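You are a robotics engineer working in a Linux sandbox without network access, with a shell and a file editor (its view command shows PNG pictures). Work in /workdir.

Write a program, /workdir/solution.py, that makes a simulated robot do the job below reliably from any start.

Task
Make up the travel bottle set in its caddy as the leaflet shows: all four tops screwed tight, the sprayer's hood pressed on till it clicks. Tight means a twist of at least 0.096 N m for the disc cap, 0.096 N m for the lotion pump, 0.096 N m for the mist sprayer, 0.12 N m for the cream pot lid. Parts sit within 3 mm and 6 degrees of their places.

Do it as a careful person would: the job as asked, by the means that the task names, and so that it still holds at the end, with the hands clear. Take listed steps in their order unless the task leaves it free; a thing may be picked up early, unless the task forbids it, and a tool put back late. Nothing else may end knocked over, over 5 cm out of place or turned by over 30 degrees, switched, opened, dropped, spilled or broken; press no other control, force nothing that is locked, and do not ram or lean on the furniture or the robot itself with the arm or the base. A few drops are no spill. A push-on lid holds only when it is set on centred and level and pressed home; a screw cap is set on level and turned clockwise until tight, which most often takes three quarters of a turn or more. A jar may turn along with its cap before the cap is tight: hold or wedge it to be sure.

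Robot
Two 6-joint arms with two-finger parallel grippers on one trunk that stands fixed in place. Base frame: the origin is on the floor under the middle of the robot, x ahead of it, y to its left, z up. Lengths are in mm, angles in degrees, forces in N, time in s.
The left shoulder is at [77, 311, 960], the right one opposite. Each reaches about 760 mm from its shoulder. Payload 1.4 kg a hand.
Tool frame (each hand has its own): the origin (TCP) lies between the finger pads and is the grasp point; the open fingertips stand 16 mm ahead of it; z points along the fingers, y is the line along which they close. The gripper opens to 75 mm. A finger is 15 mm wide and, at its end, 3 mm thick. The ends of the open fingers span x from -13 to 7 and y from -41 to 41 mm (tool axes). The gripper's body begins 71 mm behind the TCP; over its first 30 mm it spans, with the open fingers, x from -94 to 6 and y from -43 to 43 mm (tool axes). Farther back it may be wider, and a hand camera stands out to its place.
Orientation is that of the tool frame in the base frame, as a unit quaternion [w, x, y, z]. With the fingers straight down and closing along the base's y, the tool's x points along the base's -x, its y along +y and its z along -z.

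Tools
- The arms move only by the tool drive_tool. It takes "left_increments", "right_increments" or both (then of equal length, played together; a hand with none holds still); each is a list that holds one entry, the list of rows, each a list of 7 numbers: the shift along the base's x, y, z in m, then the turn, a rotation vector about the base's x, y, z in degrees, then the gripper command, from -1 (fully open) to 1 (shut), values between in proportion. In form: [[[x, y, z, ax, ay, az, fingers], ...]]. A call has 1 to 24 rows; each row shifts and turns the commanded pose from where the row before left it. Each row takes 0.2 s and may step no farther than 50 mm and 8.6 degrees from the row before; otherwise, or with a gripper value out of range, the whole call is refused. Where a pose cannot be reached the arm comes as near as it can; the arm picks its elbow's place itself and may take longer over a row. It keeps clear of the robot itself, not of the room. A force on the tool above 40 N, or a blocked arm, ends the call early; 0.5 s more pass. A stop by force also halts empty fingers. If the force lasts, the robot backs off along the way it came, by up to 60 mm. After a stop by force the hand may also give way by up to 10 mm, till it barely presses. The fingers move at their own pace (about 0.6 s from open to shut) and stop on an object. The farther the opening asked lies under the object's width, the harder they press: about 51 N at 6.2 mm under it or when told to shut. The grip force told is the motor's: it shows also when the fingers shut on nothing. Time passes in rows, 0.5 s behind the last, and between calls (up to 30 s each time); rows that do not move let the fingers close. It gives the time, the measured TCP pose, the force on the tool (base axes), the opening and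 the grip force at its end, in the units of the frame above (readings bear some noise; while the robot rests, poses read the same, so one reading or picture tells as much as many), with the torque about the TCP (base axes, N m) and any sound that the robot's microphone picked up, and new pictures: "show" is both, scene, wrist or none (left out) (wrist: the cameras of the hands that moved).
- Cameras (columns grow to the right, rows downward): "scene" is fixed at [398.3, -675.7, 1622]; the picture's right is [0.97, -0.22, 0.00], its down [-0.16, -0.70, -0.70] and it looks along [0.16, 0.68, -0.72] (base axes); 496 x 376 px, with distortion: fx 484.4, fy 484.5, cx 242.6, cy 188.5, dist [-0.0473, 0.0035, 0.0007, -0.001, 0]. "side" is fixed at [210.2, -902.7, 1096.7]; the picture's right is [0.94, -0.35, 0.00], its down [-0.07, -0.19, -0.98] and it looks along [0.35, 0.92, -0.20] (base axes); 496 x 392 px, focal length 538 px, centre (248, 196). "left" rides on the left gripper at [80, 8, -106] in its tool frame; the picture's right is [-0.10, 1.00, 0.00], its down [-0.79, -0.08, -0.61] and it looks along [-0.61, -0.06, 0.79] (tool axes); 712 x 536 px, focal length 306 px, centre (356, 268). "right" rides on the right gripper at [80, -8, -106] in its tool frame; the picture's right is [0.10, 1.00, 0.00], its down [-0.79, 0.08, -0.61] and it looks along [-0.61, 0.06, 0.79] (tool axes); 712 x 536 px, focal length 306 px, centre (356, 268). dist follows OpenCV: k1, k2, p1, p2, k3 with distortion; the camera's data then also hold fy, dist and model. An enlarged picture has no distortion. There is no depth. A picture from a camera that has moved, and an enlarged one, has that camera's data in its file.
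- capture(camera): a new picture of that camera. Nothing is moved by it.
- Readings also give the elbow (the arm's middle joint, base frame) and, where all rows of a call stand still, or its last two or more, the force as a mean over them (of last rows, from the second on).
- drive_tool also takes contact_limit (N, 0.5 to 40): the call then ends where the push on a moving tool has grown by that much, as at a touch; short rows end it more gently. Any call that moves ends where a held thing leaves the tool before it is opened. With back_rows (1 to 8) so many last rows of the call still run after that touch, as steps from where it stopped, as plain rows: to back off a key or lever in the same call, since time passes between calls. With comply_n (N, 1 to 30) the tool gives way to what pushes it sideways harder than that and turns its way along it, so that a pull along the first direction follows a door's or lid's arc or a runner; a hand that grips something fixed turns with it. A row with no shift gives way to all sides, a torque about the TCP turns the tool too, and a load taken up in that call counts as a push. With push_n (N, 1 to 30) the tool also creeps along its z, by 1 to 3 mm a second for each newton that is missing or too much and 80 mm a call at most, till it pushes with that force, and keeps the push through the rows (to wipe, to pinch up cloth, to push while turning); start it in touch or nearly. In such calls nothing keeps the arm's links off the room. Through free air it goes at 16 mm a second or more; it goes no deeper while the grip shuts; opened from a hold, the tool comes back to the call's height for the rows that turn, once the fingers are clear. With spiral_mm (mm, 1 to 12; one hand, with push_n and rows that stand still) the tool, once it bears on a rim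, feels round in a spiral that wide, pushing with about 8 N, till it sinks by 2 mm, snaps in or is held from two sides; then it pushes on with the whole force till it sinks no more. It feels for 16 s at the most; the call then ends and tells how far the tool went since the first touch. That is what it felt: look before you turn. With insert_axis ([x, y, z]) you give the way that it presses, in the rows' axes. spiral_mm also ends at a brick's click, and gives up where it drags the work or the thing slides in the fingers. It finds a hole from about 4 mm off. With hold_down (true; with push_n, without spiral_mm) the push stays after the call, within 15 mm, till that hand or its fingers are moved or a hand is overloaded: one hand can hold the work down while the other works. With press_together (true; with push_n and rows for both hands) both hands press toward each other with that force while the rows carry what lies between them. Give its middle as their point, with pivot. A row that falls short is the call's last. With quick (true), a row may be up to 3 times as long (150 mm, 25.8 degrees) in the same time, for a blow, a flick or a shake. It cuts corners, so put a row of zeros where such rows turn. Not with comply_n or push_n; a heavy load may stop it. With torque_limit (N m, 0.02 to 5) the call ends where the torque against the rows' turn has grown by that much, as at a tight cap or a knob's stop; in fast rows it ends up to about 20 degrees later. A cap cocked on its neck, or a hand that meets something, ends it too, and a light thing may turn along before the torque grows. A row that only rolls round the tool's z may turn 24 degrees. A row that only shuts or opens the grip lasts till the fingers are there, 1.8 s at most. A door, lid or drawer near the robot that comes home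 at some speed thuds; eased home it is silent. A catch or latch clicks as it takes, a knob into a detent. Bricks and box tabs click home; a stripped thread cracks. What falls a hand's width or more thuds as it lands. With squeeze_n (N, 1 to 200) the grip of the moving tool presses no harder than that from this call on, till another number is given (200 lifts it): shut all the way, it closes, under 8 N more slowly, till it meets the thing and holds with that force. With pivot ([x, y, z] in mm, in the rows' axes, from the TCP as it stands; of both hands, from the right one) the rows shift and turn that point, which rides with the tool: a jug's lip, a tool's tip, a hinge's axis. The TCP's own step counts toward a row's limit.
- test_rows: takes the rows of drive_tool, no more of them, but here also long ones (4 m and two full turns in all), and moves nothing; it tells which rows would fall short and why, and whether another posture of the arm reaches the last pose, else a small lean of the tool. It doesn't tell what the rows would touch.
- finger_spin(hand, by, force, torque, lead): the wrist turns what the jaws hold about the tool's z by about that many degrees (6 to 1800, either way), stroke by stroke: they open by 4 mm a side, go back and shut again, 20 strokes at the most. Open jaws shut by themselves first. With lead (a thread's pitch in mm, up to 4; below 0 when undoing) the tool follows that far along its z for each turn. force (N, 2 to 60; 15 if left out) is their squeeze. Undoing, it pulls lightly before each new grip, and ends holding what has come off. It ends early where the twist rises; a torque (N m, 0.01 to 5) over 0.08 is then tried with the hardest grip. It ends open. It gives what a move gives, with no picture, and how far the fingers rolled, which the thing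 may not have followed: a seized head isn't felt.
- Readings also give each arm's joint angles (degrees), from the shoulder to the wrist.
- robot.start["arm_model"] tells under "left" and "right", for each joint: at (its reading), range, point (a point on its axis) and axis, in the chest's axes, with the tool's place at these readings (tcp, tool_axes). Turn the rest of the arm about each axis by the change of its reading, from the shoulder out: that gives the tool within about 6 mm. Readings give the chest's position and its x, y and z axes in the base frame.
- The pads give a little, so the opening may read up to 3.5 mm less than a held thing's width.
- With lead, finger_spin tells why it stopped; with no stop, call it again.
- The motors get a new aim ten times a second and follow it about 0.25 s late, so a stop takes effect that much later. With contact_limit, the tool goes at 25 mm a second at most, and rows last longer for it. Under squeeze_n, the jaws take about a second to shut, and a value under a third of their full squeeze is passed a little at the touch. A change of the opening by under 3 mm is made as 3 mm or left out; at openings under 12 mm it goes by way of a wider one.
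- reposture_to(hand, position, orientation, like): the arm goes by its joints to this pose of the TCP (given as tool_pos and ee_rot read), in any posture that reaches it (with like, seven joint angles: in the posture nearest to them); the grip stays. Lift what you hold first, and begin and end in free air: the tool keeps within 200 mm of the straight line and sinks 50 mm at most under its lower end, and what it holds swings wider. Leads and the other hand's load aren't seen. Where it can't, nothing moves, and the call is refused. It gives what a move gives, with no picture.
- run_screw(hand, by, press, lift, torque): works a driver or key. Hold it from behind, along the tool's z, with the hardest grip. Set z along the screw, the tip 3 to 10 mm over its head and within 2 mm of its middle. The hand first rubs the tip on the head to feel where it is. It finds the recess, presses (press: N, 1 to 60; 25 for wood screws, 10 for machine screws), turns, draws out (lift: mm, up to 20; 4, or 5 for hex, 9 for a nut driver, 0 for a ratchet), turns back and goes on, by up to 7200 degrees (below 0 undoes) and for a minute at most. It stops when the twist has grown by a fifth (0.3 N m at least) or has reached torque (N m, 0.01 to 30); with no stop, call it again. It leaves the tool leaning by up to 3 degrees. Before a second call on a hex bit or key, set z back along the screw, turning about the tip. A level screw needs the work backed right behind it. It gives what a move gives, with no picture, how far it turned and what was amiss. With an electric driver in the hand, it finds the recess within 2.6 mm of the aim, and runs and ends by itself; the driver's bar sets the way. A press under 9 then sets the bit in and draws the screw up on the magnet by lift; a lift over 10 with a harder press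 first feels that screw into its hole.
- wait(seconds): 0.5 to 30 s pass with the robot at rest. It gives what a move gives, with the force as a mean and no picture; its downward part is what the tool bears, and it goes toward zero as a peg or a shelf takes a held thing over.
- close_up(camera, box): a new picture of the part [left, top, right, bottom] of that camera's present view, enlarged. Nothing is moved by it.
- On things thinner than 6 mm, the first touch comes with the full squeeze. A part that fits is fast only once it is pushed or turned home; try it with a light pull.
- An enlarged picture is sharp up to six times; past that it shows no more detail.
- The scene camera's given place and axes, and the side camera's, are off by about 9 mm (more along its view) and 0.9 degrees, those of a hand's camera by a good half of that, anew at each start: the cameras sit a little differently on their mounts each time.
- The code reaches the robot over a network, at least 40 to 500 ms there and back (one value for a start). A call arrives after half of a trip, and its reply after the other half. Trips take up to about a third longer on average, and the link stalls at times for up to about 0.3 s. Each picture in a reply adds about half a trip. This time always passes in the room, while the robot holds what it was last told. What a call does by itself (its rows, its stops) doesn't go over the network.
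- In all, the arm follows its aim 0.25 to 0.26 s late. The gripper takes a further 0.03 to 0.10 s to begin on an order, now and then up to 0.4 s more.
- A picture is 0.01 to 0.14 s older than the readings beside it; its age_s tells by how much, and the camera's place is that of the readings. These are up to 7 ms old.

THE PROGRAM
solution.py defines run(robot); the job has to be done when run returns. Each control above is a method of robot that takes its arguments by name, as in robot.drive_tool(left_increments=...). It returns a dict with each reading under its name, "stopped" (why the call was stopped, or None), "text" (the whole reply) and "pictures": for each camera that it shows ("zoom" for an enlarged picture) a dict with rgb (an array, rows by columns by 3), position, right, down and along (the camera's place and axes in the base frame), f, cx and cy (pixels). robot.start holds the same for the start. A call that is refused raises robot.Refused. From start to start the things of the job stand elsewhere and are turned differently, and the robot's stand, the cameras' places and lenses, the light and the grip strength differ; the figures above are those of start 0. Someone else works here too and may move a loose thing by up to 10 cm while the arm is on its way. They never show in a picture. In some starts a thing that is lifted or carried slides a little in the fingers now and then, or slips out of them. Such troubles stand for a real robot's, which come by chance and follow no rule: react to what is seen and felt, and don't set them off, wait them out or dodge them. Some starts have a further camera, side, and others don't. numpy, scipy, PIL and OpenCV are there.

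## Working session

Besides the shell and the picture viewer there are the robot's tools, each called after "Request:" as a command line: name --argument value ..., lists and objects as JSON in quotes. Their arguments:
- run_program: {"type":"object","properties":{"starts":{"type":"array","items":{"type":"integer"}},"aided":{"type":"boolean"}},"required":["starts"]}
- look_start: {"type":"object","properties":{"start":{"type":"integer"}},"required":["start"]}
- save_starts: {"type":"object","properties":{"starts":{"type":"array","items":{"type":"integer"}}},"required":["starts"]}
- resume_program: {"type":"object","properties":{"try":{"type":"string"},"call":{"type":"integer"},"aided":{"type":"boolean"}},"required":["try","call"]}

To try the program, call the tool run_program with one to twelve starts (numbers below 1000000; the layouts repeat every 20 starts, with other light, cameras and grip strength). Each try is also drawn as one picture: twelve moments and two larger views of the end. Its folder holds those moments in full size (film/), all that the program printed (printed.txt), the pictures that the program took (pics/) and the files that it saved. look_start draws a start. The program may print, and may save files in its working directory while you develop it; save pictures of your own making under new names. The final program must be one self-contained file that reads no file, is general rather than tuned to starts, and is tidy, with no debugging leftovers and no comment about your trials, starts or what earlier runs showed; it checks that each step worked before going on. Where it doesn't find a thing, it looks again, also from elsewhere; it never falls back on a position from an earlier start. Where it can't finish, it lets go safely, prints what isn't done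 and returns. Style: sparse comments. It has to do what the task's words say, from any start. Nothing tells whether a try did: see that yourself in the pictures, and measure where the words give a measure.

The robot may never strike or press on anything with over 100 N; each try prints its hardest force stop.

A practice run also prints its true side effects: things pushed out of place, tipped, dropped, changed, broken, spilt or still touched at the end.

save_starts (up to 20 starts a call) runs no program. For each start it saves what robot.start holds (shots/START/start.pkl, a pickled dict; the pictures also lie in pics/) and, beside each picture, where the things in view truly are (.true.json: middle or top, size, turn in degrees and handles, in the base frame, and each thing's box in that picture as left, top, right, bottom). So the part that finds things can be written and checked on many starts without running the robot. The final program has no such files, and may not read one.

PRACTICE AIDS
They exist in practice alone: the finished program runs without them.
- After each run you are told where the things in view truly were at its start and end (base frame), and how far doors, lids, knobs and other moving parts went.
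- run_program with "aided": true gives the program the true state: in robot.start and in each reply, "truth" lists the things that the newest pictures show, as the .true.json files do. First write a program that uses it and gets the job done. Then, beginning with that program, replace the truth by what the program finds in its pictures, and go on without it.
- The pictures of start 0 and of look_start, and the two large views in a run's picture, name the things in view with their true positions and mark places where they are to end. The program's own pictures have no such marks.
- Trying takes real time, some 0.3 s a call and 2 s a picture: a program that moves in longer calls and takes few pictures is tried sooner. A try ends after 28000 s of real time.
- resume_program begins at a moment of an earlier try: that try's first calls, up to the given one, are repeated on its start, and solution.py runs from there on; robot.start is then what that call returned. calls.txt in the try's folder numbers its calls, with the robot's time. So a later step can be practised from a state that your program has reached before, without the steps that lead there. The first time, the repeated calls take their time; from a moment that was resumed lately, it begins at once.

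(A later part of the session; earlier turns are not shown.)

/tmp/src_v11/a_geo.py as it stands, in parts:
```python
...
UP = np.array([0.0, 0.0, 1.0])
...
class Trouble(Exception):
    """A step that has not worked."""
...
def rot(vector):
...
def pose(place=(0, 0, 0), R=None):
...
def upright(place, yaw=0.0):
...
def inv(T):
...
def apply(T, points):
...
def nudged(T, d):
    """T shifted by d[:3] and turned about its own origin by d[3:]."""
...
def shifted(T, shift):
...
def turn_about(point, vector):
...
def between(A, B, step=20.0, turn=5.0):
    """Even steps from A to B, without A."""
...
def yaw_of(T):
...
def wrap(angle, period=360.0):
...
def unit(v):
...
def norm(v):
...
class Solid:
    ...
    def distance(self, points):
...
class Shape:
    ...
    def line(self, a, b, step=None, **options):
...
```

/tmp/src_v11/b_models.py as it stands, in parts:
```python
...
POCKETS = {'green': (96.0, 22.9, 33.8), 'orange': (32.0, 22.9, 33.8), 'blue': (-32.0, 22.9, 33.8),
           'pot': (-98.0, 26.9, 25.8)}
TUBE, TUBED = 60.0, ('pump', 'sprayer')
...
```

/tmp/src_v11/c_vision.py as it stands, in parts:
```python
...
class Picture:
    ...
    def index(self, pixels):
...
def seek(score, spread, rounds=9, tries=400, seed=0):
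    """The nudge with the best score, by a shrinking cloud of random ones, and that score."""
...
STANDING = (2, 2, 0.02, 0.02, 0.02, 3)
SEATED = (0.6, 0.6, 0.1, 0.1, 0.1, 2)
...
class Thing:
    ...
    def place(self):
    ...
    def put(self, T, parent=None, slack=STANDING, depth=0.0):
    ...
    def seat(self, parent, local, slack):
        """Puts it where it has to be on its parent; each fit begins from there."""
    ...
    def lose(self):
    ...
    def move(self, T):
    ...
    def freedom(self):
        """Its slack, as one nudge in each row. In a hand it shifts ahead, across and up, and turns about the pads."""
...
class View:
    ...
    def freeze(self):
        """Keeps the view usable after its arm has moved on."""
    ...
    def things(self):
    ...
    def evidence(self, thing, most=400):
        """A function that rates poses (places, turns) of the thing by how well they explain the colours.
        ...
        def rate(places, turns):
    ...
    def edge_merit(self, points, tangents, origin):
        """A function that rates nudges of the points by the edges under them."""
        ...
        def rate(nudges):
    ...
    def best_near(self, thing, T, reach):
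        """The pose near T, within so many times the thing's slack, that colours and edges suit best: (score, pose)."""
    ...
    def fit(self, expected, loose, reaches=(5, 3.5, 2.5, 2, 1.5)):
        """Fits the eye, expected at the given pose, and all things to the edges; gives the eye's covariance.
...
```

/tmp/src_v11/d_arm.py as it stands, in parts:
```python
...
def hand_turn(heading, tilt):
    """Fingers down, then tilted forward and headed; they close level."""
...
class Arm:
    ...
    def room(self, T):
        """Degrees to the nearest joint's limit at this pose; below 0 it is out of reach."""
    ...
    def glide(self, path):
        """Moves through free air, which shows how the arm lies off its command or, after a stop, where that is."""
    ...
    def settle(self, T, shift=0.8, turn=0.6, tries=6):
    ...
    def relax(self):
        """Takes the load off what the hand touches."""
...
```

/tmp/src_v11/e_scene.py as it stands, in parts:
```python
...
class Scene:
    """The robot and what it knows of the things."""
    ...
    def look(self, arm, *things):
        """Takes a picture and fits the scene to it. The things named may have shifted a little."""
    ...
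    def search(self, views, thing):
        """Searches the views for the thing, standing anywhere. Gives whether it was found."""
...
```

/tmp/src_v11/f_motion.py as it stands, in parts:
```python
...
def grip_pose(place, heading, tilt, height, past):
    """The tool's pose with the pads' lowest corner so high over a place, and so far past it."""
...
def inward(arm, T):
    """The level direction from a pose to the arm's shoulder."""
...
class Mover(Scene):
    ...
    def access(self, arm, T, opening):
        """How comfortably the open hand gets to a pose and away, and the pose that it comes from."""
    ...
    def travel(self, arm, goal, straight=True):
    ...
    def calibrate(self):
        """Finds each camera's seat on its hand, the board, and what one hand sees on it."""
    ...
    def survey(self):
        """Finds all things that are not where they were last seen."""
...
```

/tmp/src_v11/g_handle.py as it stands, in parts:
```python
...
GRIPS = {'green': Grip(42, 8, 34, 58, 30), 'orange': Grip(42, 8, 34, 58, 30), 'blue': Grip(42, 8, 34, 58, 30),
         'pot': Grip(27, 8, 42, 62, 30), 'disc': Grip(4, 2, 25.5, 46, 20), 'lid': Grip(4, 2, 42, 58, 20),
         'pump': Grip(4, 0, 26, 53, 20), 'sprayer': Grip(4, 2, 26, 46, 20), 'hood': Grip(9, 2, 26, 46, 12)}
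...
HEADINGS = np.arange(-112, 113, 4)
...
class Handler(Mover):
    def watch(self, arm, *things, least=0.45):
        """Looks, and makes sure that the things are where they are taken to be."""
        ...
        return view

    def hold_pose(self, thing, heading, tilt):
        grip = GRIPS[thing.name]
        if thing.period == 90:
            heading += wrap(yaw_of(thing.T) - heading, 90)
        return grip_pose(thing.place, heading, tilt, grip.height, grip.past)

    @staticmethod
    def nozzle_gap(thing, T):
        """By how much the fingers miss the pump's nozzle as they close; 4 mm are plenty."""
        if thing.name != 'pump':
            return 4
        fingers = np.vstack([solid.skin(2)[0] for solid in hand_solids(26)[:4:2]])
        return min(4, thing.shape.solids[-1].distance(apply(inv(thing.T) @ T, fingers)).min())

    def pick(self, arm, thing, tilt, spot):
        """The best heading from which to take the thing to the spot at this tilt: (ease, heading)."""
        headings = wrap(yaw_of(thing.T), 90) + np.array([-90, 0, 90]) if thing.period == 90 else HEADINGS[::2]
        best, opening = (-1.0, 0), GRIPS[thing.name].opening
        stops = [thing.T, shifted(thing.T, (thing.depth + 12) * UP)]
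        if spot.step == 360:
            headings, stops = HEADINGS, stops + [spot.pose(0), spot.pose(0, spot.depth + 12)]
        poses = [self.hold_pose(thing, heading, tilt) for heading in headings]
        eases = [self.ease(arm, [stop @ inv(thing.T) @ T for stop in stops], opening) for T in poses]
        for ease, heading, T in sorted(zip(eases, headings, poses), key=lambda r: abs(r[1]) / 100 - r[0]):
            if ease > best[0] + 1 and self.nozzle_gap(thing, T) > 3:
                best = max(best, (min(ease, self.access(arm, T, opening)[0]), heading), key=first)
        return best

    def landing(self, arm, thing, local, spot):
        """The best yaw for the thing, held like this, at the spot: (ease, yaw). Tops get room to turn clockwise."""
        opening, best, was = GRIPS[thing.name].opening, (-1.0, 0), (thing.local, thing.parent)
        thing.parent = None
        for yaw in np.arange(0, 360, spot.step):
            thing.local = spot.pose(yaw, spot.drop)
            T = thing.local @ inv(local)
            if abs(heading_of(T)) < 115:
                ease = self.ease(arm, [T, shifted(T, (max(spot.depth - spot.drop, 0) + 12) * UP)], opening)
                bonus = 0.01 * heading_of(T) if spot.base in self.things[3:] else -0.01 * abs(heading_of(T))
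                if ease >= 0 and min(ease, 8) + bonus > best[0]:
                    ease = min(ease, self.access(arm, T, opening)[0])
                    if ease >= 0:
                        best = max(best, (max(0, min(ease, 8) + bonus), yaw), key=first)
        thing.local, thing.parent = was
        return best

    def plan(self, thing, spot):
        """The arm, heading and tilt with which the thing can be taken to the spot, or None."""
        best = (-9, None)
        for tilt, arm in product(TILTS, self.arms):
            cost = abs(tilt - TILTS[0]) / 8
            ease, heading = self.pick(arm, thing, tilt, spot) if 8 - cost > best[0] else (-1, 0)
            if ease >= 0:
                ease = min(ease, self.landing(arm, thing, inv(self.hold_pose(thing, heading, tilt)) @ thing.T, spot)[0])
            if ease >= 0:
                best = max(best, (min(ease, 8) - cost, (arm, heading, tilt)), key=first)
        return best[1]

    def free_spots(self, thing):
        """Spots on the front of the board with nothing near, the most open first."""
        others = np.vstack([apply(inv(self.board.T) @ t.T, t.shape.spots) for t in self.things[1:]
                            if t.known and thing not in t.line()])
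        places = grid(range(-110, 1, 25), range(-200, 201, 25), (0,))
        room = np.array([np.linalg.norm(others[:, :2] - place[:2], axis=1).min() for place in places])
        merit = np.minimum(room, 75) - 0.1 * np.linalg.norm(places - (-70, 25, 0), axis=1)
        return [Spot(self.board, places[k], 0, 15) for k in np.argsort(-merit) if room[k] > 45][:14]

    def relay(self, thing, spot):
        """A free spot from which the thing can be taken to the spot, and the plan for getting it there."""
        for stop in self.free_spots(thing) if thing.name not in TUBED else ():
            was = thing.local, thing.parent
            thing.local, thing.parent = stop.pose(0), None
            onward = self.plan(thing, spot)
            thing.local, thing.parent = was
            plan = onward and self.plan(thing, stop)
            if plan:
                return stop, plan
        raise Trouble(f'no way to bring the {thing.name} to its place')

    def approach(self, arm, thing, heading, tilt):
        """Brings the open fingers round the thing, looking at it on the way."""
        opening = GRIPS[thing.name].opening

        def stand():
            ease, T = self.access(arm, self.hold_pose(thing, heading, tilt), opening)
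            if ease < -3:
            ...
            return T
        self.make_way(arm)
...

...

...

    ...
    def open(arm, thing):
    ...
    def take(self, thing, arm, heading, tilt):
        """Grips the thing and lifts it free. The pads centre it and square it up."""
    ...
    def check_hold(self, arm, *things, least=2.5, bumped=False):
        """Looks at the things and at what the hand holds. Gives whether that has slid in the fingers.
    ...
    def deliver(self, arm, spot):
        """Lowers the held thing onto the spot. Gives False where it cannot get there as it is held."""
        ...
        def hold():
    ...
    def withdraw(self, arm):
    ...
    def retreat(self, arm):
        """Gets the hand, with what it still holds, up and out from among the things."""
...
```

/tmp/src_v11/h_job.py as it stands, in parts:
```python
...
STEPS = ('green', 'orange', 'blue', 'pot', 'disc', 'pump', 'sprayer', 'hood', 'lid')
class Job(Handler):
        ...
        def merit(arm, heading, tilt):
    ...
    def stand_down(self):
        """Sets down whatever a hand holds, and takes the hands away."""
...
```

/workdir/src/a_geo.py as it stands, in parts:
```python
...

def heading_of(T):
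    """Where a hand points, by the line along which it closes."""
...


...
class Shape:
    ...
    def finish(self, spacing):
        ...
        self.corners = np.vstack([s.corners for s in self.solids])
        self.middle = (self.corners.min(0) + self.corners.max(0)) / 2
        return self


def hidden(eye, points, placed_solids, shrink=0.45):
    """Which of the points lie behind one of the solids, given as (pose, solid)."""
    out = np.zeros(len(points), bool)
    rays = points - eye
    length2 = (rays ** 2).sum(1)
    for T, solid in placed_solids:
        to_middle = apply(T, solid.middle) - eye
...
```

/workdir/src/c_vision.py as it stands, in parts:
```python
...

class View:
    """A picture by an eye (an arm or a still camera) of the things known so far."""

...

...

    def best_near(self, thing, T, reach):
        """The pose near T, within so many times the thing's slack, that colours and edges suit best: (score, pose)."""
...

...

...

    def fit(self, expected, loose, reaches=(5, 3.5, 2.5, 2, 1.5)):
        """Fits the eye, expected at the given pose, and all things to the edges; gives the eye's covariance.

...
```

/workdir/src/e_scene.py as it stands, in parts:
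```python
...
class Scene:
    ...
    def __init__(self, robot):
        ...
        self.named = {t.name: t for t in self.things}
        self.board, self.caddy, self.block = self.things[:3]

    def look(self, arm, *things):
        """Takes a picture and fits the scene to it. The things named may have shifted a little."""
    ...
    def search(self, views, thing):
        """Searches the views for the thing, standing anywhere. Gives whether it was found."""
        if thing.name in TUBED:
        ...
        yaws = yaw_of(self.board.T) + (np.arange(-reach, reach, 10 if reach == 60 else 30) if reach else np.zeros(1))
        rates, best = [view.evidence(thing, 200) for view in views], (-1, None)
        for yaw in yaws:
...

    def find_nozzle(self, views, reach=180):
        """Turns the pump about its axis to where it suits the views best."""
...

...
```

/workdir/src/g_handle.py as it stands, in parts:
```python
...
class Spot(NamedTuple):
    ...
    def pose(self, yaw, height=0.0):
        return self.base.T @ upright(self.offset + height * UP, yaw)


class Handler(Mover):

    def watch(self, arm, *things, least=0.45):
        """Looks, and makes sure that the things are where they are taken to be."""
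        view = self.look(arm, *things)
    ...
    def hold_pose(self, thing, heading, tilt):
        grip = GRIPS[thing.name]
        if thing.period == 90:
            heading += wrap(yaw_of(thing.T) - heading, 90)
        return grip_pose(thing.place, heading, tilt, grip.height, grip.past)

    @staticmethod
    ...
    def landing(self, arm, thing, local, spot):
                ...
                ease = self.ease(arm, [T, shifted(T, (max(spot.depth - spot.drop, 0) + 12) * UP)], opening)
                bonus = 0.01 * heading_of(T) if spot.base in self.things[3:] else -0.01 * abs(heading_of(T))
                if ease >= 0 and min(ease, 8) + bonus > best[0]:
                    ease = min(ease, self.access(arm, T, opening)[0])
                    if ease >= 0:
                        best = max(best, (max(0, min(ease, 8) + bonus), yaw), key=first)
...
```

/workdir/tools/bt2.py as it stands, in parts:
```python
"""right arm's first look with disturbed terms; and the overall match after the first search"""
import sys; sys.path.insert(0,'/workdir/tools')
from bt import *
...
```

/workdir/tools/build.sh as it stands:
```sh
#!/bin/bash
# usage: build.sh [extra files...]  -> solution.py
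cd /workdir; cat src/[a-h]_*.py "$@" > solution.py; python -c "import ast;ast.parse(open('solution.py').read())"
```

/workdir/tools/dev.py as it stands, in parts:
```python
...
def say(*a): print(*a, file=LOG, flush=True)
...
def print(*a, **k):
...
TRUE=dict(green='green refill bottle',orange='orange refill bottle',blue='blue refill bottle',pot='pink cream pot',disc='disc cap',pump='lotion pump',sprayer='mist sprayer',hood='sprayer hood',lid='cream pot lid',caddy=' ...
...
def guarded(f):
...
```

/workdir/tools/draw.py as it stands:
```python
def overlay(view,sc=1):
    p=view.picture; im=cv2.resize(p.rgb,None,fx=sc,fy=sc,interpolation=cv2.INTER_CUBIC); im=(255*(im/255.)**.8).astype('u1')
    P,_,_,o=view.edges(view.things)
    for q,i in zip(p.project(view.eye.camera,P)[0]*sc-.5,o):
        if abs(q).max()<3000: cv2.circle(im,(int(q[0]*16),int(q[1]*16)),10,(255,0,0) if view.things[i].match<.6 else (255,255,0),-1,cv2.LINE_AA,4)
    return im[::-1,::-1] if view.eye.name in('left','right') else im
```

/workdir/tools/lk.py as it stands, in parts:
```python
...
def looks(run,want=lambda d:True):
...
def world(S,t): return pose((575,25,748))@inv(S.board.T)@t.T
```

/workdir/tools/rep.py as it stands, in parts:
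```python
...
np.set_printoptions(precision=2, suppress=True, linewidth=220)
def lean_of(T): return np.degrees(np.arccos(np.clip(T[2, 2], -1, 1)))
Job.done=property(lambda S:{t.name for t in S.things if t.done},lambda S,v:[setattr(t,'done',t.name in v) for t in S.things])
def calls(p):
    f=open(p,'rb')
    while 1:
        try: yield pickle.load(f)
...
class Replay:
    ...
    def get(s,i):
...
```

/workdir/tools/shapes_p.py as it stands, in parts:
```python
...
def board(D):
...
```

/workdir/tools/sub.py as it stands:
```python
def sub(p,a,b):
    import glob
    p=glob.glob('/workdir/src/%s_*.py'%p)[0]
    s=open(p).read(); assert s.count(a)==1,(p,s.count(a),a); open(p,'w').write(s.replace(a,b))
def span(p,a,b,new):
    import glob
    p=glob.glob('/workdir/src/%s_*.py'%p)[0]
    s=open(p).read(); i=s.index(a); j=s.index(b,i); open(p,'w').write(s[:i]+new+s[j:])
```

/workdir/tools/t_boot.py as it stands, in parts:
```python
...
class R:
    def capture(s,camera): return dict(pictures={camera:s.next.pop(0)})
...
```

```bash
cd /workdir && cat > /tmp/ed1.py <<'E'
import sys; sys.path.insert(0,'/workdir/tools')
from sub import *
sub('a','''def heading_of(T):''','''def lean_of(T):
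    return np.degrees(np.arccos(np.clip(T[2, 2], -1, 1)))


def heading_of(T):''')
sub('a','''        self.middle = (self.corners.min(0) + self.corners.max(0)) / 2
        return self
''','''        self.middle = (self.corners.min(0) + self.corners.max(0)) / 2
        return self

    def lowered(self, T, ground=0.0):
        return shifted(T, (ground - apply(T, self.corners)[:, 2].min()) * UP)

    def tipped(self, turn):
        """The pose over a point of the ground when it is tipped about its middle."""
        return self.lowered(turn_about(self.middle * UP, turn))
''')
# joint refinement over several views
span('c','''    def best_near(self, thing, T, reach):''','''    def fit(self, expected''','''    def merit(self, thing):
        """A function that rates nudges of the thing by colours and edges, or None where it is out of sight."""
        T, (P, tangents, _, _) = thing.T, self.edges([t for t in self.things if thing in t.line()])
        if len(P) < 12:
            return None
        every = 1 + len(P) // 300
        colours, edges = self.evidence(thing), self.edge_merit(P[::every], tangents[::every], T[:3, 3])
        return lambda nudges: colours(T[:3, 3] + nudges[:, :3], rot(nudges[:, 3:]) @ T[:3, :3])[0] + edges(nudges)

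    def snap(self, thing, reach=2.0):
        """Moves the thing to where it suits best. A square one that stands free may be turned any way."""
        yaws = (0, 22, 45, -22) if thing.period == 90 and thing.parent is None else (0,)
        starts = [turn_about(thing.place, yaw * UP) @ thing.T for yaw in yaws]
        thing.move(max((best_near([self], thing, T, reach) for T in starts), key=first)[1])

''')
sub('c','''class View:
''','''def best_near(views, thing, T, reach):
    """The pose near T, within so many times the thing's slack, that suits the views best: (score, pose)."""
    thing.move(T)
    root, rates = reach * thing.freedom(), [rate for rate in (view.merit(thing) for view in views) if rate]
    if not rates:
        return -9, T
    draw, score = seek(lambda draws: sum(rate(draws @ root) for rate in rates) - 0.01 * (draws ** 2).sum(1), np.ones(6))
    return score, nudged(T, draw @ root)


class View:
''')
sub('e','''        self.board, self.caddy, self.block = self.things[:3]
''','''        self.board, self.caddy, self.block = self.things[:3]
        self.dropped = False
''')
span('e','''        rates, best = [view.evidence(thing, 200) for view in views], (-1, None)''','''    def find_nozzle''','''        rests = [upright((0, 0, 0), yaw) for yaw in yaws]
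        fallen = self.dropped and thing in self.things[3:] and thing.name not in TUBED
        if fallen:
            rests += [rest @ thing.shape.tipped((0, 180, 0)) for rest in rests]
            rests += [upright((0, 0, 0), yaw) @ thing.shape.tipped((0, 90, 0)) for yaw in range(0, 360, 20)]
        rates, finds = [view.evidence(thing, 200) for view in views], []
        for rest in rests:
            turns = np.tile(rest[:3, :3], (len(places), 1, 1))
            gain = sum(rate(places + rest[:3, 3], turns)[0] for rate in rates)
            finds.append((gain.max(), shifted(rest, places[gain.argmax()])))
        most, T = max(finds, key=first)
        say('   search', thing.name, '%.2f' % most, apply(inv(self.board.T), T[:3, 3]) + (575, 25, 0))
        if most < 0.4:
            return False
        thing.put(T, *((self.block, STANDING, TUBE) if thing.name in TUBED else ()))
        if fallen:
            finds = [best_near(views, thing, T, 2) for gain, T in finds if gain > 0.6 * most]
            say('   rests', *['%.0f/%.0f:%.2f' % (lean_of(T), heading_of(T), s) for s, T in sorted(finds, key=first)[::-1]])
            thing.move(max(finds, key=first)[1])
        else:
            views[np.argmax([rate(T[None, :3, 3], T[None, :3, :3])[0][0] for rate in rates])].snap(thing, 2.5)
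        return True

''')
sub('e','''"""Searches the views for the thing, standing anywhere. Gives whether it was found."""''','''"""Searches the views for the thing, standing anywhere or, after a drop, lying. Gives whether it was found."""''')
sub('g','''        return self.base.T @ upright(self.offset + height * UP, yaw)
''','''        return self.base.T @ upright(self.offset + height * UP, yaw)

    def hand(self, thing, local, yaw, height):
        """The pose of a hand that holds the thing, like this, over the place."""
        T = self.pose(yaw, height)
        return (T @ thing.shape.tipped(self.lean * local[1, :3]) if self.lean else T) @ inv(local)
''')
sub('g','''        grip = GRIPS[thing.name]
        if thing.period == 90:
            heading += wrap(yaw_of(thing.T) - heading, 90)
        return grip_pose(thing.place, heading, tilt, grip.height, grip.past)
''','''        """Where a hand grips the thing. It takes a fallen one by the middle, and can then tilt either way."""
        grip = GRIPS[thing.name]
        if thing.squareness():
            heading += wrap(heading_of(thing.T) - heading, thing.squareness())
        if lean_of(thing.T) > 45:
            return pose(apply(thing.T, thing.shape.middle), hand_turn(heading, tilt)) @ pose((0, 0, grip.width / 2 - 23))
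        return grip_pose(thing.place, heading, tilt, grip.height, grip.past)
''')
E
grep -n "lean_of" tools/*.py | grep def
```

```text
tools/dev.py:8:def lean_of(T): return np.degrees(np.arccos(np.clip(T[2, 2], -1, 1)))
tools/rep.py:6:def lean_of(T): return np.degrees(np.arccos(np.clip(T[2, 2], -1, 1)))
```

```bash
cd /workdir && python - <<'E'
s=open('/tmp/ed1.py').read()
i=s.index("sub('g','''        grip = GRIPS[thing.name]\n        if thing.period == 90:")
s=s[:i]+r'''
span('g',"""    def hold_pose(self, thing, heading, tilt):""","""    @staticmethod
    def nozzle_gap""",""" '''.rstrip()+r'''    @staticmethod
    def squared(thing, heading):
        ~~~The nearest heading from which the pads meet the thing's sides flat.~~~
        if 45 < lean_of(thing.T) < 135:
            return heading + wrap(np.degrees(np.arctan2(*thing.T[1::-1, 2])) - heading, 180)
        return heading + wrap(heading_of(thing.T) - heading, 90) * (thing.period == 90)

    def hold_pose(self, thing, heading, tilt):
        ~~~Where a hand grips the thing. It takes a fallen one by the middle, so that it can tilt either way.~~~
        grip, heading = GRIPS[thing.name], self.squared(thing, heading)
        if lean_of(thing.T) < 45:
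            return grip_pose(thing.place, heading, tilt, grip.height, grip.past)
        return pose(apply(thing.T, thing.shape.middle), hand_turn(heading, tilt)) @ pose((0, 0, grip.width / 2 - 23))

""".replace('~~~','"'*3))
sub('g',"""            thing.local = spot.pose(yaw, spot.drop)
            T = thing.local @ inv(local)
""","""            T = spot.hand(thing, local, yaw, spot.drop)
            thing.local = T @ local
""")
sub('g',"""if room[k] > 45][:14]""","""if room[k] > 45]""")
sub('g',"""for stop in self.free_spots(thing) if thing""","""for stop in self.free_spots(thing)[:14] if thing""")
sub('g',"""        def hold():
            return thing.local @ pose(R=rot(spot.lean * thing.local[1, :3]))

        def goal(height):
            T = spot.pose(yaw, height) @ inv(hold())
""","""        def goal(height):
            T = spot.hand(thing, thing.local, yaw, height)
""")
sub('g',"""self.landing(arm, thing, hold(), spot)""","""self.landing(arm, thing, thing.local, spot)""")
span('g',"""    def set_down(self, arm, *stops):""","""            arm, stop = thing.parent, spot""","""    def ways_down(self, arm, thing, *stops):
        ~~~Where and how the arm may let the thing go, the best first: standing, leaning, or on its side.

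        Near its shoulder the arm can tilt the hand the farthest.
        ~~~
        if thing.name in TUBED:
            return [self.holes[thing]._replace(step=step, drop=drop)
                    for drop in (0, 8, 18, 30) for step in (thing.period, 4) if step]
        near = sorted(self.free_spots(thing), key=lambda spot: spot.distance(arm))[:4]
        spots, leans = [*stops, *near], (0, 7, -7) if thing.shape.middle[2] > 30 else (0, 7, -7, 14, -14, 21, -21)
        ways = [*product(leans, spots), *product((90, -90, 104, -104, 118, -118), near)]
        return spots + [spot._replace(drop=4, lean=lean) for lean, spot in ways]

    def set_down(self, arm, *stops):
        ~~~Puts the held thing on the board, or in its hole in the block, to be gripped anew.~~~
        thing = arm.held
        ways = self.ways_down(arm, thing, *stops, *self.free_spots(thing)[:14])
        spot = next((spot for spot in ways if self.deliver(arm, spot)), None)
        if spot is None:
            raise Trouble(f'no place to set the {thing.name} down')
        say('DOWN', thing.name, arm.name, spot.offset, spot.lean, spot.drop, 'heading %.0f tilt %.0f' % (heading_of(arm.T), -np.degrees(np.arcsin(arm.T[2, 0]))))
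        self.open(arm, thing)
        if thing.name in TUBED:
            thing.put(upright(spot.pose(0)[:3, 3], yaw_of(thing.T)), self.block, STANDING, TUBE)
        else:
            turn = unit(np.cross(thing.T[:3, 2], UP)) * wrap(lean_of(thing.T), 90)
            thing.put(thing.shape.lowered(turn_about(thing.place, turn) @ thing.T, self.board.place[2]))
        self.withdraw(arm)
        self.dropped |= spot.lean != 0
        if self.dropped:
            thing.lose()
            self.survey()
        else:
            self.watch(arm, thing)

    def righting(self, arm, thing):
        ~~~The grip with which the arm can best put a fallen thing down, and what that lacks of standing it up.~~~
        headings, grips = {round(self.squared(thing, heading)) for heading in HEADINGS[::7]}, []
        for heading, tilt in product(headings, range(-40, 57, 6)):
            T = self.hold_pose(thing, heading, tilt)
            if self.access(arm, T, GRIPS[thing.name].opening)[0] > 1:
                grips.append((inv(T) @ thing.T, (arm, heading, tilt)))
        for spot in self.ways_down(arm, thing) if grips else ():
            ease, grip = max(((self.landing(arm, thing, local, spot)[0], grip) for local, grip in grips), key=first)
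            if ease > 2:
                return abs(spot.lean) + spot.distance(arm) / 10, grip
        return np.inf, None

    def stand_up(self, thing):
        ~~~Stands a thing that has fallen over on its foot again, by a quarter turn at a time.~~~
        for _ in range(5):
            if thing.parent or lean_of(thing.T) < 45:
                return
            _, grip = min((self.righting(arm, thing) for arm in self.arms), key=first)
            if not grip:
                break
            say('RIGHTING', thing.name, '%.0f' % lean_of(thing.T), grip[0].name, grip[1:])
            self.take(thing, *grip)
            self.check_hold(grip[0], least=0)
            self.set_down(grip[0])
        raise Trouble(f'the {thing.name} has fallen over and could not be stood up')

    def bring(self, thing, spot):
        ~~~Takes the thing, unless a hand has it, and lowers it onto the spot. Gives the arm, which still holds it.~~~
        for _ in range(6):
            self.stand_up(thing)
""".replace('~~~','"'*3))
sub('g',"""            arm.held = None
        arm.relax()
        if arm.held:""","""            arm.held, self.dropped = None, True
        arm.relax()
        if arm.held:""")
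sub('g',"""    def hand(self, thing, local""","""    def distance(self, arm):
        return norm(self.pose(0)[:3, 3] - arm.shoulder)

    def hand(self, thing, local""")
'''
open('/tmp/ed1.py','w').write(s)
E
python /tmp/ed1.py && sed -i '/^def lean_of/d' tools/dev.py tools/rep.py && diff -r /tmp/src_v11 src | grep -c '^[<>]' && sed -n '40,85p' src/g_handle.py
```

```text
189

    def distance(self, arm):
        return norm(self.pose(0)[:3, 3] - arm.shoulder)

    def hand(self, thing, local, yaw, height):
        """The pose of a hand that holds the thing, like this, over the place."""
        T = self.pose(yaw, height)
        return (T @ thing.shape.tipped(self.lean * local[1, :3]) if self.lean else T) @ inv(local)


class Handler(Mover):

    def watch(self, arm, *things, least=0.45):
        """Looks, and makes sure that the things are where they are taken to be."""
        view = self.look(arm, *things)
        for thing in things:
            if thing.support > 60 and thing.match < 0.65:
                shown, share = view.share(thing)
                if share * (shown > 0.2) < (0.35 if thing.match < least else -0.6):
                    say('      share', thing.name, '%.2f %.2f match %.2f' % (shown, share, thing.match))
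                    raise Trouble(f'the {thing.name} is not where it was')
        if view.match() < FAIR_MATCH:
            raise Trouble(f'the {arm.name} camera does not show what was expected')
        return view

    @staticmethod
    def squared(thing, heading):
        """The nearest heading from which the pads meet the thing's sides flat."""
        if 45 < lean_of(thing.T) < 135:
            return heading + wrap(np.degrees(np.arctan2(*thing.T[1::-1, 2])) - heading, 180)
        return heading + wrap(heading_of(thing.T) - heading, 90) * (thing.period == 90)

    def hold_pose(self, thing, heading, tilt):
        """Where a hand grips the thing. It takes a fallen one by the middle, so that it can tilt either way."""
        grip, heading = GRIPS[thing.name], self.squared(thing, heading)
        if lean_of(thing.T) < 45:
            return grip_pose(thing.place, heading, tilt, grip.height, grip.past)
        return pose(apply(thing.T, thing.shape.middle), hand_turn(heading, tilt)) @ pose((0, 0, grip.width / 2 - 23))

    @staticmethod
    def nozzle_gap(thing, T):
        """By how much the fingers miss the pump's nozzle as they close; 4 mm are plenty."""
        if thing.name != 'pump':
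            return 4
        fingers = np.vstack([solid.skin(2)[0] for solid in hand_solids(26)[:4:2]])
        return min(4, thing.shape.solids[-1].distance(apply(inv(thing.T) @ T, fingers)).min())
```

```bash
cd /workdir && cat > tools/fall.py <<'E'
"""replay surveys and search the loose things anew, in any rest: fall.py names RUN[:k] ..."""
import sys; sys.path.insert(0,'/workdir/tools')
from lk import *
import rep
def surveys(run):
    views,tr,last=[],{},None
    for S,arm,named,truth,d,reset in looks(run,lambda d:d['named']==[] and not d['arms'][d['arm']]['held']):
        if last is not None and d['n']-last>7: views,tr=[],{}
        last=d['n']
        if views and len(views)%3==0 and views[-1].eye.name==arm.name: views,tr=[],{}
        try: views.append(S.look(arm).freeze())
        except AssertionError: views=[]; continue
        tr.update(truth)
        if len(views)==6: yield S,views,tr,d['n']; views,tr=[],{}
def trial(S,views,tr,t,tag):
    out=[]; rep.say=lambda *a:out.append(a)
    was=(t.local,t.parent,t.slack,t.rest,t.depth); t.lose(); S.dropped=True; t0=time.time()
    ok=S.search(views,t); rep.say=lambda *a:None
    d=tr[t.name]
    if ok:
        e=apply(world(S,t),t.shape.middle)-d['centre']
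        print('OK ' if abs(lean_of(t.T)-d['tilt'])<20 and norm(e)<6 else 'BAD',tag,t.name,'true',d['tilt'],d['yaw'],e.round(1),out[0][2],*out[-1][1:5],'%.0fs'%(time.time()-t0),flush=True)
    else: print('NOT',tag,t.name,d,out,flush=True)
    t.local,t.parent,t.slack,t.rest,t.depth=was
if __name__=='__main__':
  names=sys.argv[1].split(',')
  for a in sys.argv[2:]:
    run,*ks=a.split(':')
    for k,(S,views,tr,n) in enumerate(surveys(run)):
        if ks and k>max(map(int,ks)): break
        if ks and str(k) not in ks: continue
        for t in S.things[3:]:
            if t.name in tr and t.name not in TUBED and t.parent is None and (t.name in names or 'lost' in names and not t.known or 'fallen' in names and tr[t.name]['tilt']>20): trial(S,views,tr,t,'%s:%d'%(run,k))
E
(timeout 500 python tools/fall.py hood,lid,disc,pot,green 032_start116:0:1:2 > /tmp/f1.txt 2>&1 &) ; grep -l "Stopped" runs/030_*/log.txt; timeout 500 python tools/fall.py fallen $(grep -l "Stopped" runs/030_*/log.txt | cut -d/ -f2) 2>&1 | cut -c1-200 | head -20; cat /tmp/f1.txt | cut -c1-200
```

```text
runs/030_start71/log.txt
runs/030_start83/log.txt
runs/030_start87/log.txt
OK  030_start71:1 orange true 90 -90.0 [0.2 0.1 0.2] 3.15 90/0:6.97 32s
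OK  030_start71:2 orange true 90 -90.0 [-0.2  0.4  0.2] 2.68 90/0:6.17 90/3:5.14 43s
OK  030_start71:3 orange true 90 -90.0 [-0.3  0.3  0.2] 3.09 90/0:7.03 42s
OK  030_start71:4 orange true 90 -90.0 [0.  0.1 0.2] 2.69 90/0:6.19 90/2:5.23 37s
OK  030_start71:5 orange true 90 -90.0 [-0.3  0.3  0.2] 3.13 90/1:6.98 35s
OK  030_start71:6 orange true 90 -90.0 [-0.3  0.6  0.2] 2.69 90/0:6.12 90/3:5.13 47s
OK  030_start71:7 orange true 90 -90.0 [-0.4  0.2  0.2] 3.14 90/1:7.05 90/5:5.59 38s
OK  030_start71:8 orange true 90 -90.0 [-0.2  0.3  0.2] 2.72 90/0:6.18 90/2:5.22 40s
OK  030_start71:9 orange true 90 -90.0 [-0.3  0.3  0.2] 3.11 90/0:7.01 32s
OK  030_start71:10 orange true 90 -90.0 [-0.2  0.2  0.2] 2.75 90/1:6.12 90/2:5.17 33s
OK  032_start116:0 green true 0 -90.0 [0.5 0.2 0.4] 2.96 0/-2:6.61 0/-2:6.61 0/-79:4.74 180/3:3.15 43s
OK  032_start116:0 pot true 0 -90.0 [0.3 0.1 0.4] 3.68 0/-0:7.66 0/-3:7.63 0/-44:5.86 90/-1:5.27 63s
OK  032_start116:0 disc true 0 -90.0 [ 0.5 -0.2  0.2] 3.44 0/-1:8.73 19s
OK  032_start116:0 lid true 0 -90.0 [0.2 0.  0.2] 5.24 0/-3:9.64 180/1:9.62 90/-57:4.62 90/126:4.58 47s
BAD 032_start116:0 hood true 0 180.0 [-0.7  0.7 -0.3] 5.67 180/-1:9.67 0/0:8.76 90/149:6.67 90/141:6.66 41s
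BAD 032_start116:1 lid true 0 -90.0 [-0.3  0.3  0.2] 5.03 180/-2:9.50 0/-2:9.49 90/-105:4.65 90/-59:4.64 53s
OK  032_start116:1 hood true 90 141.0 [ 0.4 -0.1  0. ] 4.73 90/-131:9.08 90/-130:9.00 90/50:8.99 90/51:8.93 50s
BAD 032_start116:2 lid true 0 -90.0 [-0.2  0.5  0.2] 4.86 180/-2:9.34 0/-3:9.30 90/-55:4.62 90/-44:4.59 49s
OK  032_start116:2 hood true 90 141.0 [ 0.   0.2 -0. ] 4.69 90/-131:9.15 90/51:9.04 90/51:9.01 90/-129:8.99 43s
```

```bash
cd /workdir && cat > /tmp/ed2.py <<'E'
import sys; sys.path.insert(0,'/workdir/tools')
from sub import *
span('e',"""        rests = [upright((0, 0, 0), yaw) for yaw in yaws]""","""        most, T = max(finds""","""        rests, rates = [upright((0, 0, 0), yaw) for yaw in yaws], [view.evidence(thing, 200) for view in views]

        def gains(rest):
            turns = np.tile(rest[:3, :3], (len(places), 1, 1))
            return sum(rate(places + rest[:3, 3], turns)[0] for rate in rates)
        fallen = self.dropped and thing in self.things[3:] and thing.name not in TUBED
        if fallen:
            sides = [upright((0, 0, 0), yaw) @ thing.shape.tipped((0, 90, 0)) for yaw in range(0, 360, 30)]
            places = places[np.argsort(-np.max([gains(rest) for rest in rests[:1] + sides[:6:2]], 0))[:200]]
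            rests += sides + [rest @ thing.shape.tipped((0, 180, 0)) for rest in rests]
        finds = [(gain.max(), shifted(rest, places[gain.argmax()])) for rest, gain in zip(rests, map(gains, rests))]
""")
sub('e','gain > 0.6 * most','gain > 0.7 * most')
E
python /tmp/ed2.py && cat > tools/topple.py <<'E'
RNG = np.random.default_rng(int.from_bytes(os.urandom(4), 'little'))
CHEAT = True
def true_of(S, t):
    for c in ('scene', 'left', 'right'):
        tr = S.robot.capture(camera=c).get('truth') or []; tr = tr['things'] if isinstance(tr, dict) else tr
        for d in tr:
            if d['name'] == TRUE[t.name]: return d
_search = Scene.search
def search(S, views, t):
    ok = _search(S, views, t)
    if S.dropped and t.name in GRIPS:
        d = true_of(S, t)
        say('FOUND', t.name, ok and 'lean %.0f dir %.0f' % (lean_of(t.T), np.degrees(np.arctan2(*t.T[1::-1, 2]))), 'true', d and (d['tilt'], d['yaw'], d['centre']), ok and d and (apply(pose((575,25,748))@inv(S.board.T)@t.T, t.shape.middle) - d['centre']).round(1))
        if CHEAT and ok and d and abs(lean_of(t.T) - d['tilt']) > 150:
            t.move(t.T @ t.shape.tipped((0, 180, 0))); say('CHEAT')
    return ok
Scene.search = search
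def topple(S, t):
    tilt = RNG.choice([20, 30, 50, 50, 50]); spots = S.free_spots(t)
    for tl, arm in product((tilt, 30, 38, 50), RNG.permutation(S.arms)):
        e, h = S.pick(arm, t, tl, spots[0])
        if e > 1: break
    else: return say('no pick')
    S.take(t, arm, h, tl); S.check_hold(arm, least=0)
    for k in range(3000):
        s = spots[RNG.integers(len(spots))]._replace(lean=RNG.choice([-1, 1]) * RNG.uniform(55 - k / 100, 80))
        T = s.hand(t, t.local, RNG.uniform(0, 360), RNG.uniform(5, 25))
        if s.offset[0] > -100 and abs(heading_of(T)) < 100 and S.ease(arm, [T, shifted(T, 25 * UP)], 60) > 2: break
    else: return S.set_down(arm)
    say('TOPPLE', t.name, arm.name, tl, s.offset, '%.0f' % s.lean)
    S.travel(arm, shifted(T, 15 * UP), False); S.watch(arm); arm.settle(T); S.open(arm, t); t.lose(); S.dropped = True
    arm.glide(between(arm.T, shifted(arm.T, 25 * UP))); S.survey()
def invert(S, t):
    W = Handler.ways_down
    def ways(S, arm, t, *stops):
        near = sorted(S.free_spots(t), key=lambda s: s.distance(arm))[:4]
        return [s._replace(drop=4, lean=l) for l in (180, 170, -170, 160, -160) for s in near]
    Handler.ways_down = ways
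    try:
        _, grip = min((S.righting(arm, t) for arm in S.arms), key=first)
        if grip: say('INVERT', t.name); S.take(t, *grip); S.check_hold(grip[0], least=0); S.set_down(grip[0])
    finally: Handler.ways_down = W
def trials(robot):
    S = Job(robot); S.calibrate(); S.survey(); t0 = time.time(); res = []
    names = list(RNG.permutation(['hood', 'disc', 'lid', 'pot', RNG.choice(['green', 'orange', 'blue'])])) + ['hood', RNG.choice(['green', 'orange', 'blue']), 'disc']
    for name in names:
        t = S.named[name]; say('TRIAL', name); state = 'topple'
        if time.time() - t0 > 2400: break
        for k in range(3):
            try:
                for arm in S.arms: S.retreat(arm)
                if k: S.survey()
                if t.parent: S.set_down(t.parent)
                if state == 'topple':
                    state = 'right'
                    if lean_of(t.T) < 45: topple(S, t)
                    if 45 < lean_of(t.T) < 135 and name in ('hood', 'disc', 'lid', 'pot') and RNG.random() < 0.4: invert(S, t)
                    was = round(lean_of(t.T))
                S.stand_up(t); d = true_of(S, t); res.append('%s %s->%s' % (name, was, d and d['tilt'])); break
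            except Trouble as e: say('TROUBLE', name, e); was = '?'
        else:
            res.append(name + ' FAILED')
            if not all(t.known for t in S.things): break
    S.stand_down(); print('; '.join(res))
run = guarded(trials)
E
tools/build.sh tools/dev.py tools/topple.py && cat > /tmp/q3.py <<'E'
import sys; sys.path.insert(0,'/workdir/tools')
from lk import *
rng=np.random.default_rng(int(sys.argv[2]))
S,arm,named,truth,d,reset=next(looks(sys.argv[1],lambda d:d['named']==['green']))
for k in range(int(sys.argv[3])):
    reset(); t=S.named[rng.choice(['green','orange','blue','pot','disc','hood','hood','lid'])]; t.lose()
    while 1:
        p=apply(S.board.T,(rng.uniform(-120,20),rng.uniform(-200,220),0))
        if all(np.linalg.norm(apply(o.T,o.shape.spots)[:,:2]-p[:2],axis=1).min()>(48 if t.period else 30) for o in S.things[1:] if o.known): break
    lean=180 if rng.random()<.25 and t.name in('hood','disc','lid','pot') else 90; yaw=rng.uniform(-180,180)
    t.put(upright(p,yaw)@t.shape.tipped((0,lean,0))); t0=time.time(); out=[]
    for n in range(4):
        if lean_of(t.T)<45: break
        c,g=min((S.righting(a,t) for a in S.arms),key=first)
        if not g: out.append('NONE'); break
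        a=g[0]; local=inv(S.hold_pose(t,*g[1:]))@t.T
        for s in S.ways_down(a,t,*S.free_spots(t)[:14]):
            e,y=S.landing(a,t,local,s)
            if e>=0: break
        T=s.hand(t,local,y,s.drop); X=T@local
        out.append('%s h%d t%d -> h%.0f t%.0f lean%d e%.0f at %s'%(a.name[0],g[1],g[2],heading_of(T),-np.degrees(np.arcsin(T[2,0])),s.lean,e,(s.offset[:2]+(575,25)).astype(int)))
        t.put(t.shape.lowered(turn_about(X[:3,3],unit(np.cross(X[:3,2],UP))*wrap(lean_of(X),90))@X,S.board.place[2]))
    print(t.name,(apply(inv(S.board.T),p)[:2]+(575,25)).astype(int),lean,'%.0f'%yaw,'|',' | '.join(out),'%.0fs'%(time.time()-t0),flush=True)
E
(timeout 400 python /tmp/q3.py 031_start94 1 12 > /tmp/q3b.txt 2>&1 &); timeout 400 python /tmp/q3.py 031_start96 0 12; sleep 20; cat /tmp/q3b.txt
```

```text
hood [582  79] 90 16 | l h16 t32 -> h-15 t32 lean90 e5 at [565 225] | l h-15 t14 -> h-0 t14 lean90 e8 at [565 225] | l h0 t14 -> h-0 t14 lean90 e8 at [565 225] | l h0 t14 -> h-0 t14 lean90 e8 at [565 225] 27s
hood [455 185] 180 83 | l h-56 t50 -> h93 t-40 lean-90 e4 at [565 225] | l h-87 t50 -> h-87 t50 lean90 e4 at [565 225] | l h-87 t50 -> h-87 t50 lean90 e4 at [565 225] | l h-87 t50 -> h-87 t50 lean90 e4 at [565 225] 29s
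hood [575  52] 90 -28 | l h-28 t26 -> h-0 t26 lean90 e8 at [565 225] | l h0 t14 -> h-0 t14 lean90 e8 at [565 225] | l h0 t14 -> h-0 t14 lean90 e8 at [565 225] | l h0 t14 -> h-0 t14 lean90 e8 at [565 225] 26s
orange [565 -74] 90 -159 | r h21 t44 -> h-90 t-46 lean0 e7 at [ 565 -100] 1s
hood [566 -78] 180 -34 | r h84 t50 -> h-89 t-40 lean-90 e7 at [ 540 -125] | r h91 t14 -> h1 t14 lean90 e8 at [ 540 -125] | r h1 t14 -> h1 t14 lean90 e8 at [ 540 -125] | r h1 t14 -> h1 t14 lean90 e8 at [ 540 -125] 57s
blue [549 -91] 90 -49 | r h-49 t32 -> h-0 t32 lean90 e8 at [ 540 -125] | l h0 t56 -> h-0 t56 lean90 e8 at [465 100] | l h0 t38 -> h-0 t38 lean90 e8 at [465 100] | l h0 t38 -> h-0 t38 lean90 e8 at [465 100] 22s
hood [561  33] 90 103 | NONE 0s
green [554 216] 90 82 | l h-98 t32 -> h105 t-58 lean0 e7 at [540 225] 1s
lid [575 237] 90 -126 | NONE 0s
lid [570  26] 180 109 | NONE 1s
orange [579 -80] 90 -76 | NONE 0s
lid [568  60] 90 -31 | l h-31 t26 -> h-0 t26 lean90 e8 at [565 225] | l h0 t20 -> h-0 t20 lean90 e8 at [565 225] | l h0 t20 -> h-0 t20 lean90 e8 at [565 225] | l h0 t20 -> h-0 t20 lean90 e8 at [565 225] 28s
pot [ 588 -114] 90 -68 | NONE 0s
disc [565 -47] 90 -132 | r h48 t38 -> h-90 t-38 lean-14 e1 at [ 565 -100] 5s
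pot [560 -57] 90 173 | r h-7 t50 -> h-75 t-40 lean0 e7 at [465   0] 4s
pot [571 -56] 180 50 | r h-40 t50 -> h-75 t-40 lean-90 e7 at [465   0] | l h-75 t38 -> h-0 t38 lean-90 e8 at [465  25] | r h0 t50 -> h-75 t-40 lean0 e7 at [465   0] 46s
hood [ 589 -111] 90 142 | r h-38 t50 -> h-90 t-40 lean0 e5 at [ 565 -125] 0s
hood [583 172] 90 58 | NONE 0s
blue [562 -86] 90 -157 | r h23 t44 -> h-90 t-46 lean0 e7 at [ 565 -100] 1s
orange [ 570 -105] 90 -66 | NONE 0s
green [482 243] 90 -88 | l h-88 t26 -> h-0 t26 lean90 e8 at [465 225] | l h0 t26 -> h-0 t26 lean90 e8 at [465 225] | l h0 t26 -> h-0 t26 lean90 e8 at [465 225] | l h0 t26 -> h-0 t26 lean90 e8 at [465 225] 17s
hood [561 118] 180 -45 | l h0 t14 -> h90 t-48 lean-118 e7 at [565 225] | l h90 t20 -> h90 t-49 lean-21 e3 at [565 225] 22s
green [565 143] 90 150 | l h-30 t32 -> h90 t-58 lean0 e7 at [540 225] 0s
pot [551  35] 180 -4 | r h86 t50 -> h-75 t-40 lean-90 e7 at [465   0] | l h-75 t38 -> h-0 t38 lean-90 e8 at [465  25] | r h0 t50 -> h-75 t-40 lean0 e7 at [465   0] 22s
```

```bash
cd /workdir && cat > /tmp/ed3.py <<'E'
import sys; sys.path.insert(0,'/workdir/tools')
from sub import *
sub('g',"""else -0.01 * abs(heading_of(T))
""","""else -0.01 * abs(heading_of(T))
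                if abs(spot.lean) > 45:  # lying with its top toward the robot, it is easiest to stand up
                    bonus = 3 + 3 * thing.T[:3, 2] @ inward(arm, T)
""")
E
python /tmp/ed3.py && python - <<'E'
s=open('/tmp/q3.py').read()
s=s.replace("t.lose()\n","t.lose()\n    for o in STEPS[:STEPS.index(t.name)]:\n        if o in POCKETS: S.named[o].seat(S.caddy,upright((0,POCKETS[o][0],6)),SEATED)\n        else: S.named[o].lose()\n",1).replace("rng.uniform(-120,20),rng.uniform(-200,220)","rng.uniform(-120,5),rng.uniform(-120,220)")
open('/tmp/q3.py','w').write(s)
E
(timeout 400 python /tmp/q3.py 031_start94 1 14 > /tmp/q3b.txt 2>&1 &); timeout 400 python /tmp/q3.py 031_start96 0 14; sleep 20; cat /tmp/q3b.txt
```

```text
hood [488 -81] 180 113 | l h-84 t50 -> h76 t-40 lean-90 e11 at [465 225] | l h-104 t-40 -> h1 t50 lean0 e7 at [515  50] 91s
hood [569 111] 90 16 | l h16 t26 -> h-105 t26 lean90 e11 at [465 225] | l h-105 t-40 -> h-0 t50 lean0 e7 at [515  50] 11s
disc [556 -94] 90 -168 | r h12 t50 -> h-75 t-40 lean0 e4 at [490  50] 3s
lid [546 -35] 90 15 | l h15 t50 -> h-90 t50 lean90 e11 at [465 225] | l h-90 t-22 -> h-0 t54 lean14 e6 at [515  50] 26s
green [502 244] 90 67 | l h67 t-22 -> h-45 t68 lean0 e1 at [540 225] 3s
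blue [536 139] 90 -131 | l h49 t32 -> h90 t-58 lean0 e7 at [465 225] 2s
disc [520  10] 90 140 | l h-40 t50 -> h75 t-40 lean0 e1 at [515  50] 1s
hood [571  26] 90 -64 | l h-64 t38 -> h75 t38 lean90 e11 at [465 225] | l h75 t-40 -> h-0 t50 lean0 e7 at [515  50] 9s
hood [497  38] 90 -98 | r h82 t50 -> h-75 t-40 lean0 e5 at [490  50] 12s
disc [532 -66] 90 103 | l h-77 t50 -> h75 t-40 lean0 e1 at [515  50] 1s
blue [564 -75] 90 -126 | r h54 t44 -> h-90 t-46 lean0 e7 at [ 540 -125] 1s
orange [511 175] 90 -161 | l h19 t56 -> h90 t-34 lean0 e7 at [540 175] 1s
disc [479 -64] 90 -72 | r h-72 t-28 -> h-0 t55 lean7 e8 at [515  50] 11s
pot [538 -27] 90 -49 | l h-49 t38 -> h75 t38 lean90 e11 at [465 225] | l h75 t-40 -> h-0 t50 lean0 e8 at [515  50] 11s
pot [573 -45] 90 -68 | l h-68 t50 -> h-90 t50 lean90 e11 at [465 225] | l h-90 t-40 -> h-0 t50 lean0 e8 at [515  50] 10s
disc [507 186] 90 18 | l h18 t2 -> h90 t2 lean90 e12 at [465 225] | l h90 t-40 -> h-0 t50 lean0 e6 at [515  50] 18s
green [515 238] 90 81 | l h81 t-40 -> h-0 t50 lean0 e8 at [ 565 -100] 2s
green [475 234] 90 -138 | l h42 t14 -> h15 t14 lean-90 e14 at [465 225] | l h15 t44 -> h90 t-46 lean0 e7 at [540 225] 8s
pot [552 113] 90 -166 | l h14 t44 -> h75 t-46 lean0 e7 at [465 225] 1s
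disc [521  61] 180 51 | l h84 t-40 -> h-93 t50 lean90 e11 at [465 225] | l h-93 t-40 -> h-3 t50 lean0 e6 at [515  50] 76s
hood [529  -6] 90 3 | l h3 t26 -> h-105 t26 lean90 e11 at [465 225] | l h-105 t-40 -> h-0 t50 lean0 e7 at [515  50] 15s
hood [518 161] 180 115 | l h84 t-40 -> h-89 t50 lean90 e10 at [465 225] | l h-89 t-40 -> h1 t50 lean0 e7 at [515  50] 72s
```

```bash
cd /workdir && tools/build.sh tools/dev.py tools/topple.py
```

```text
(no output)
```

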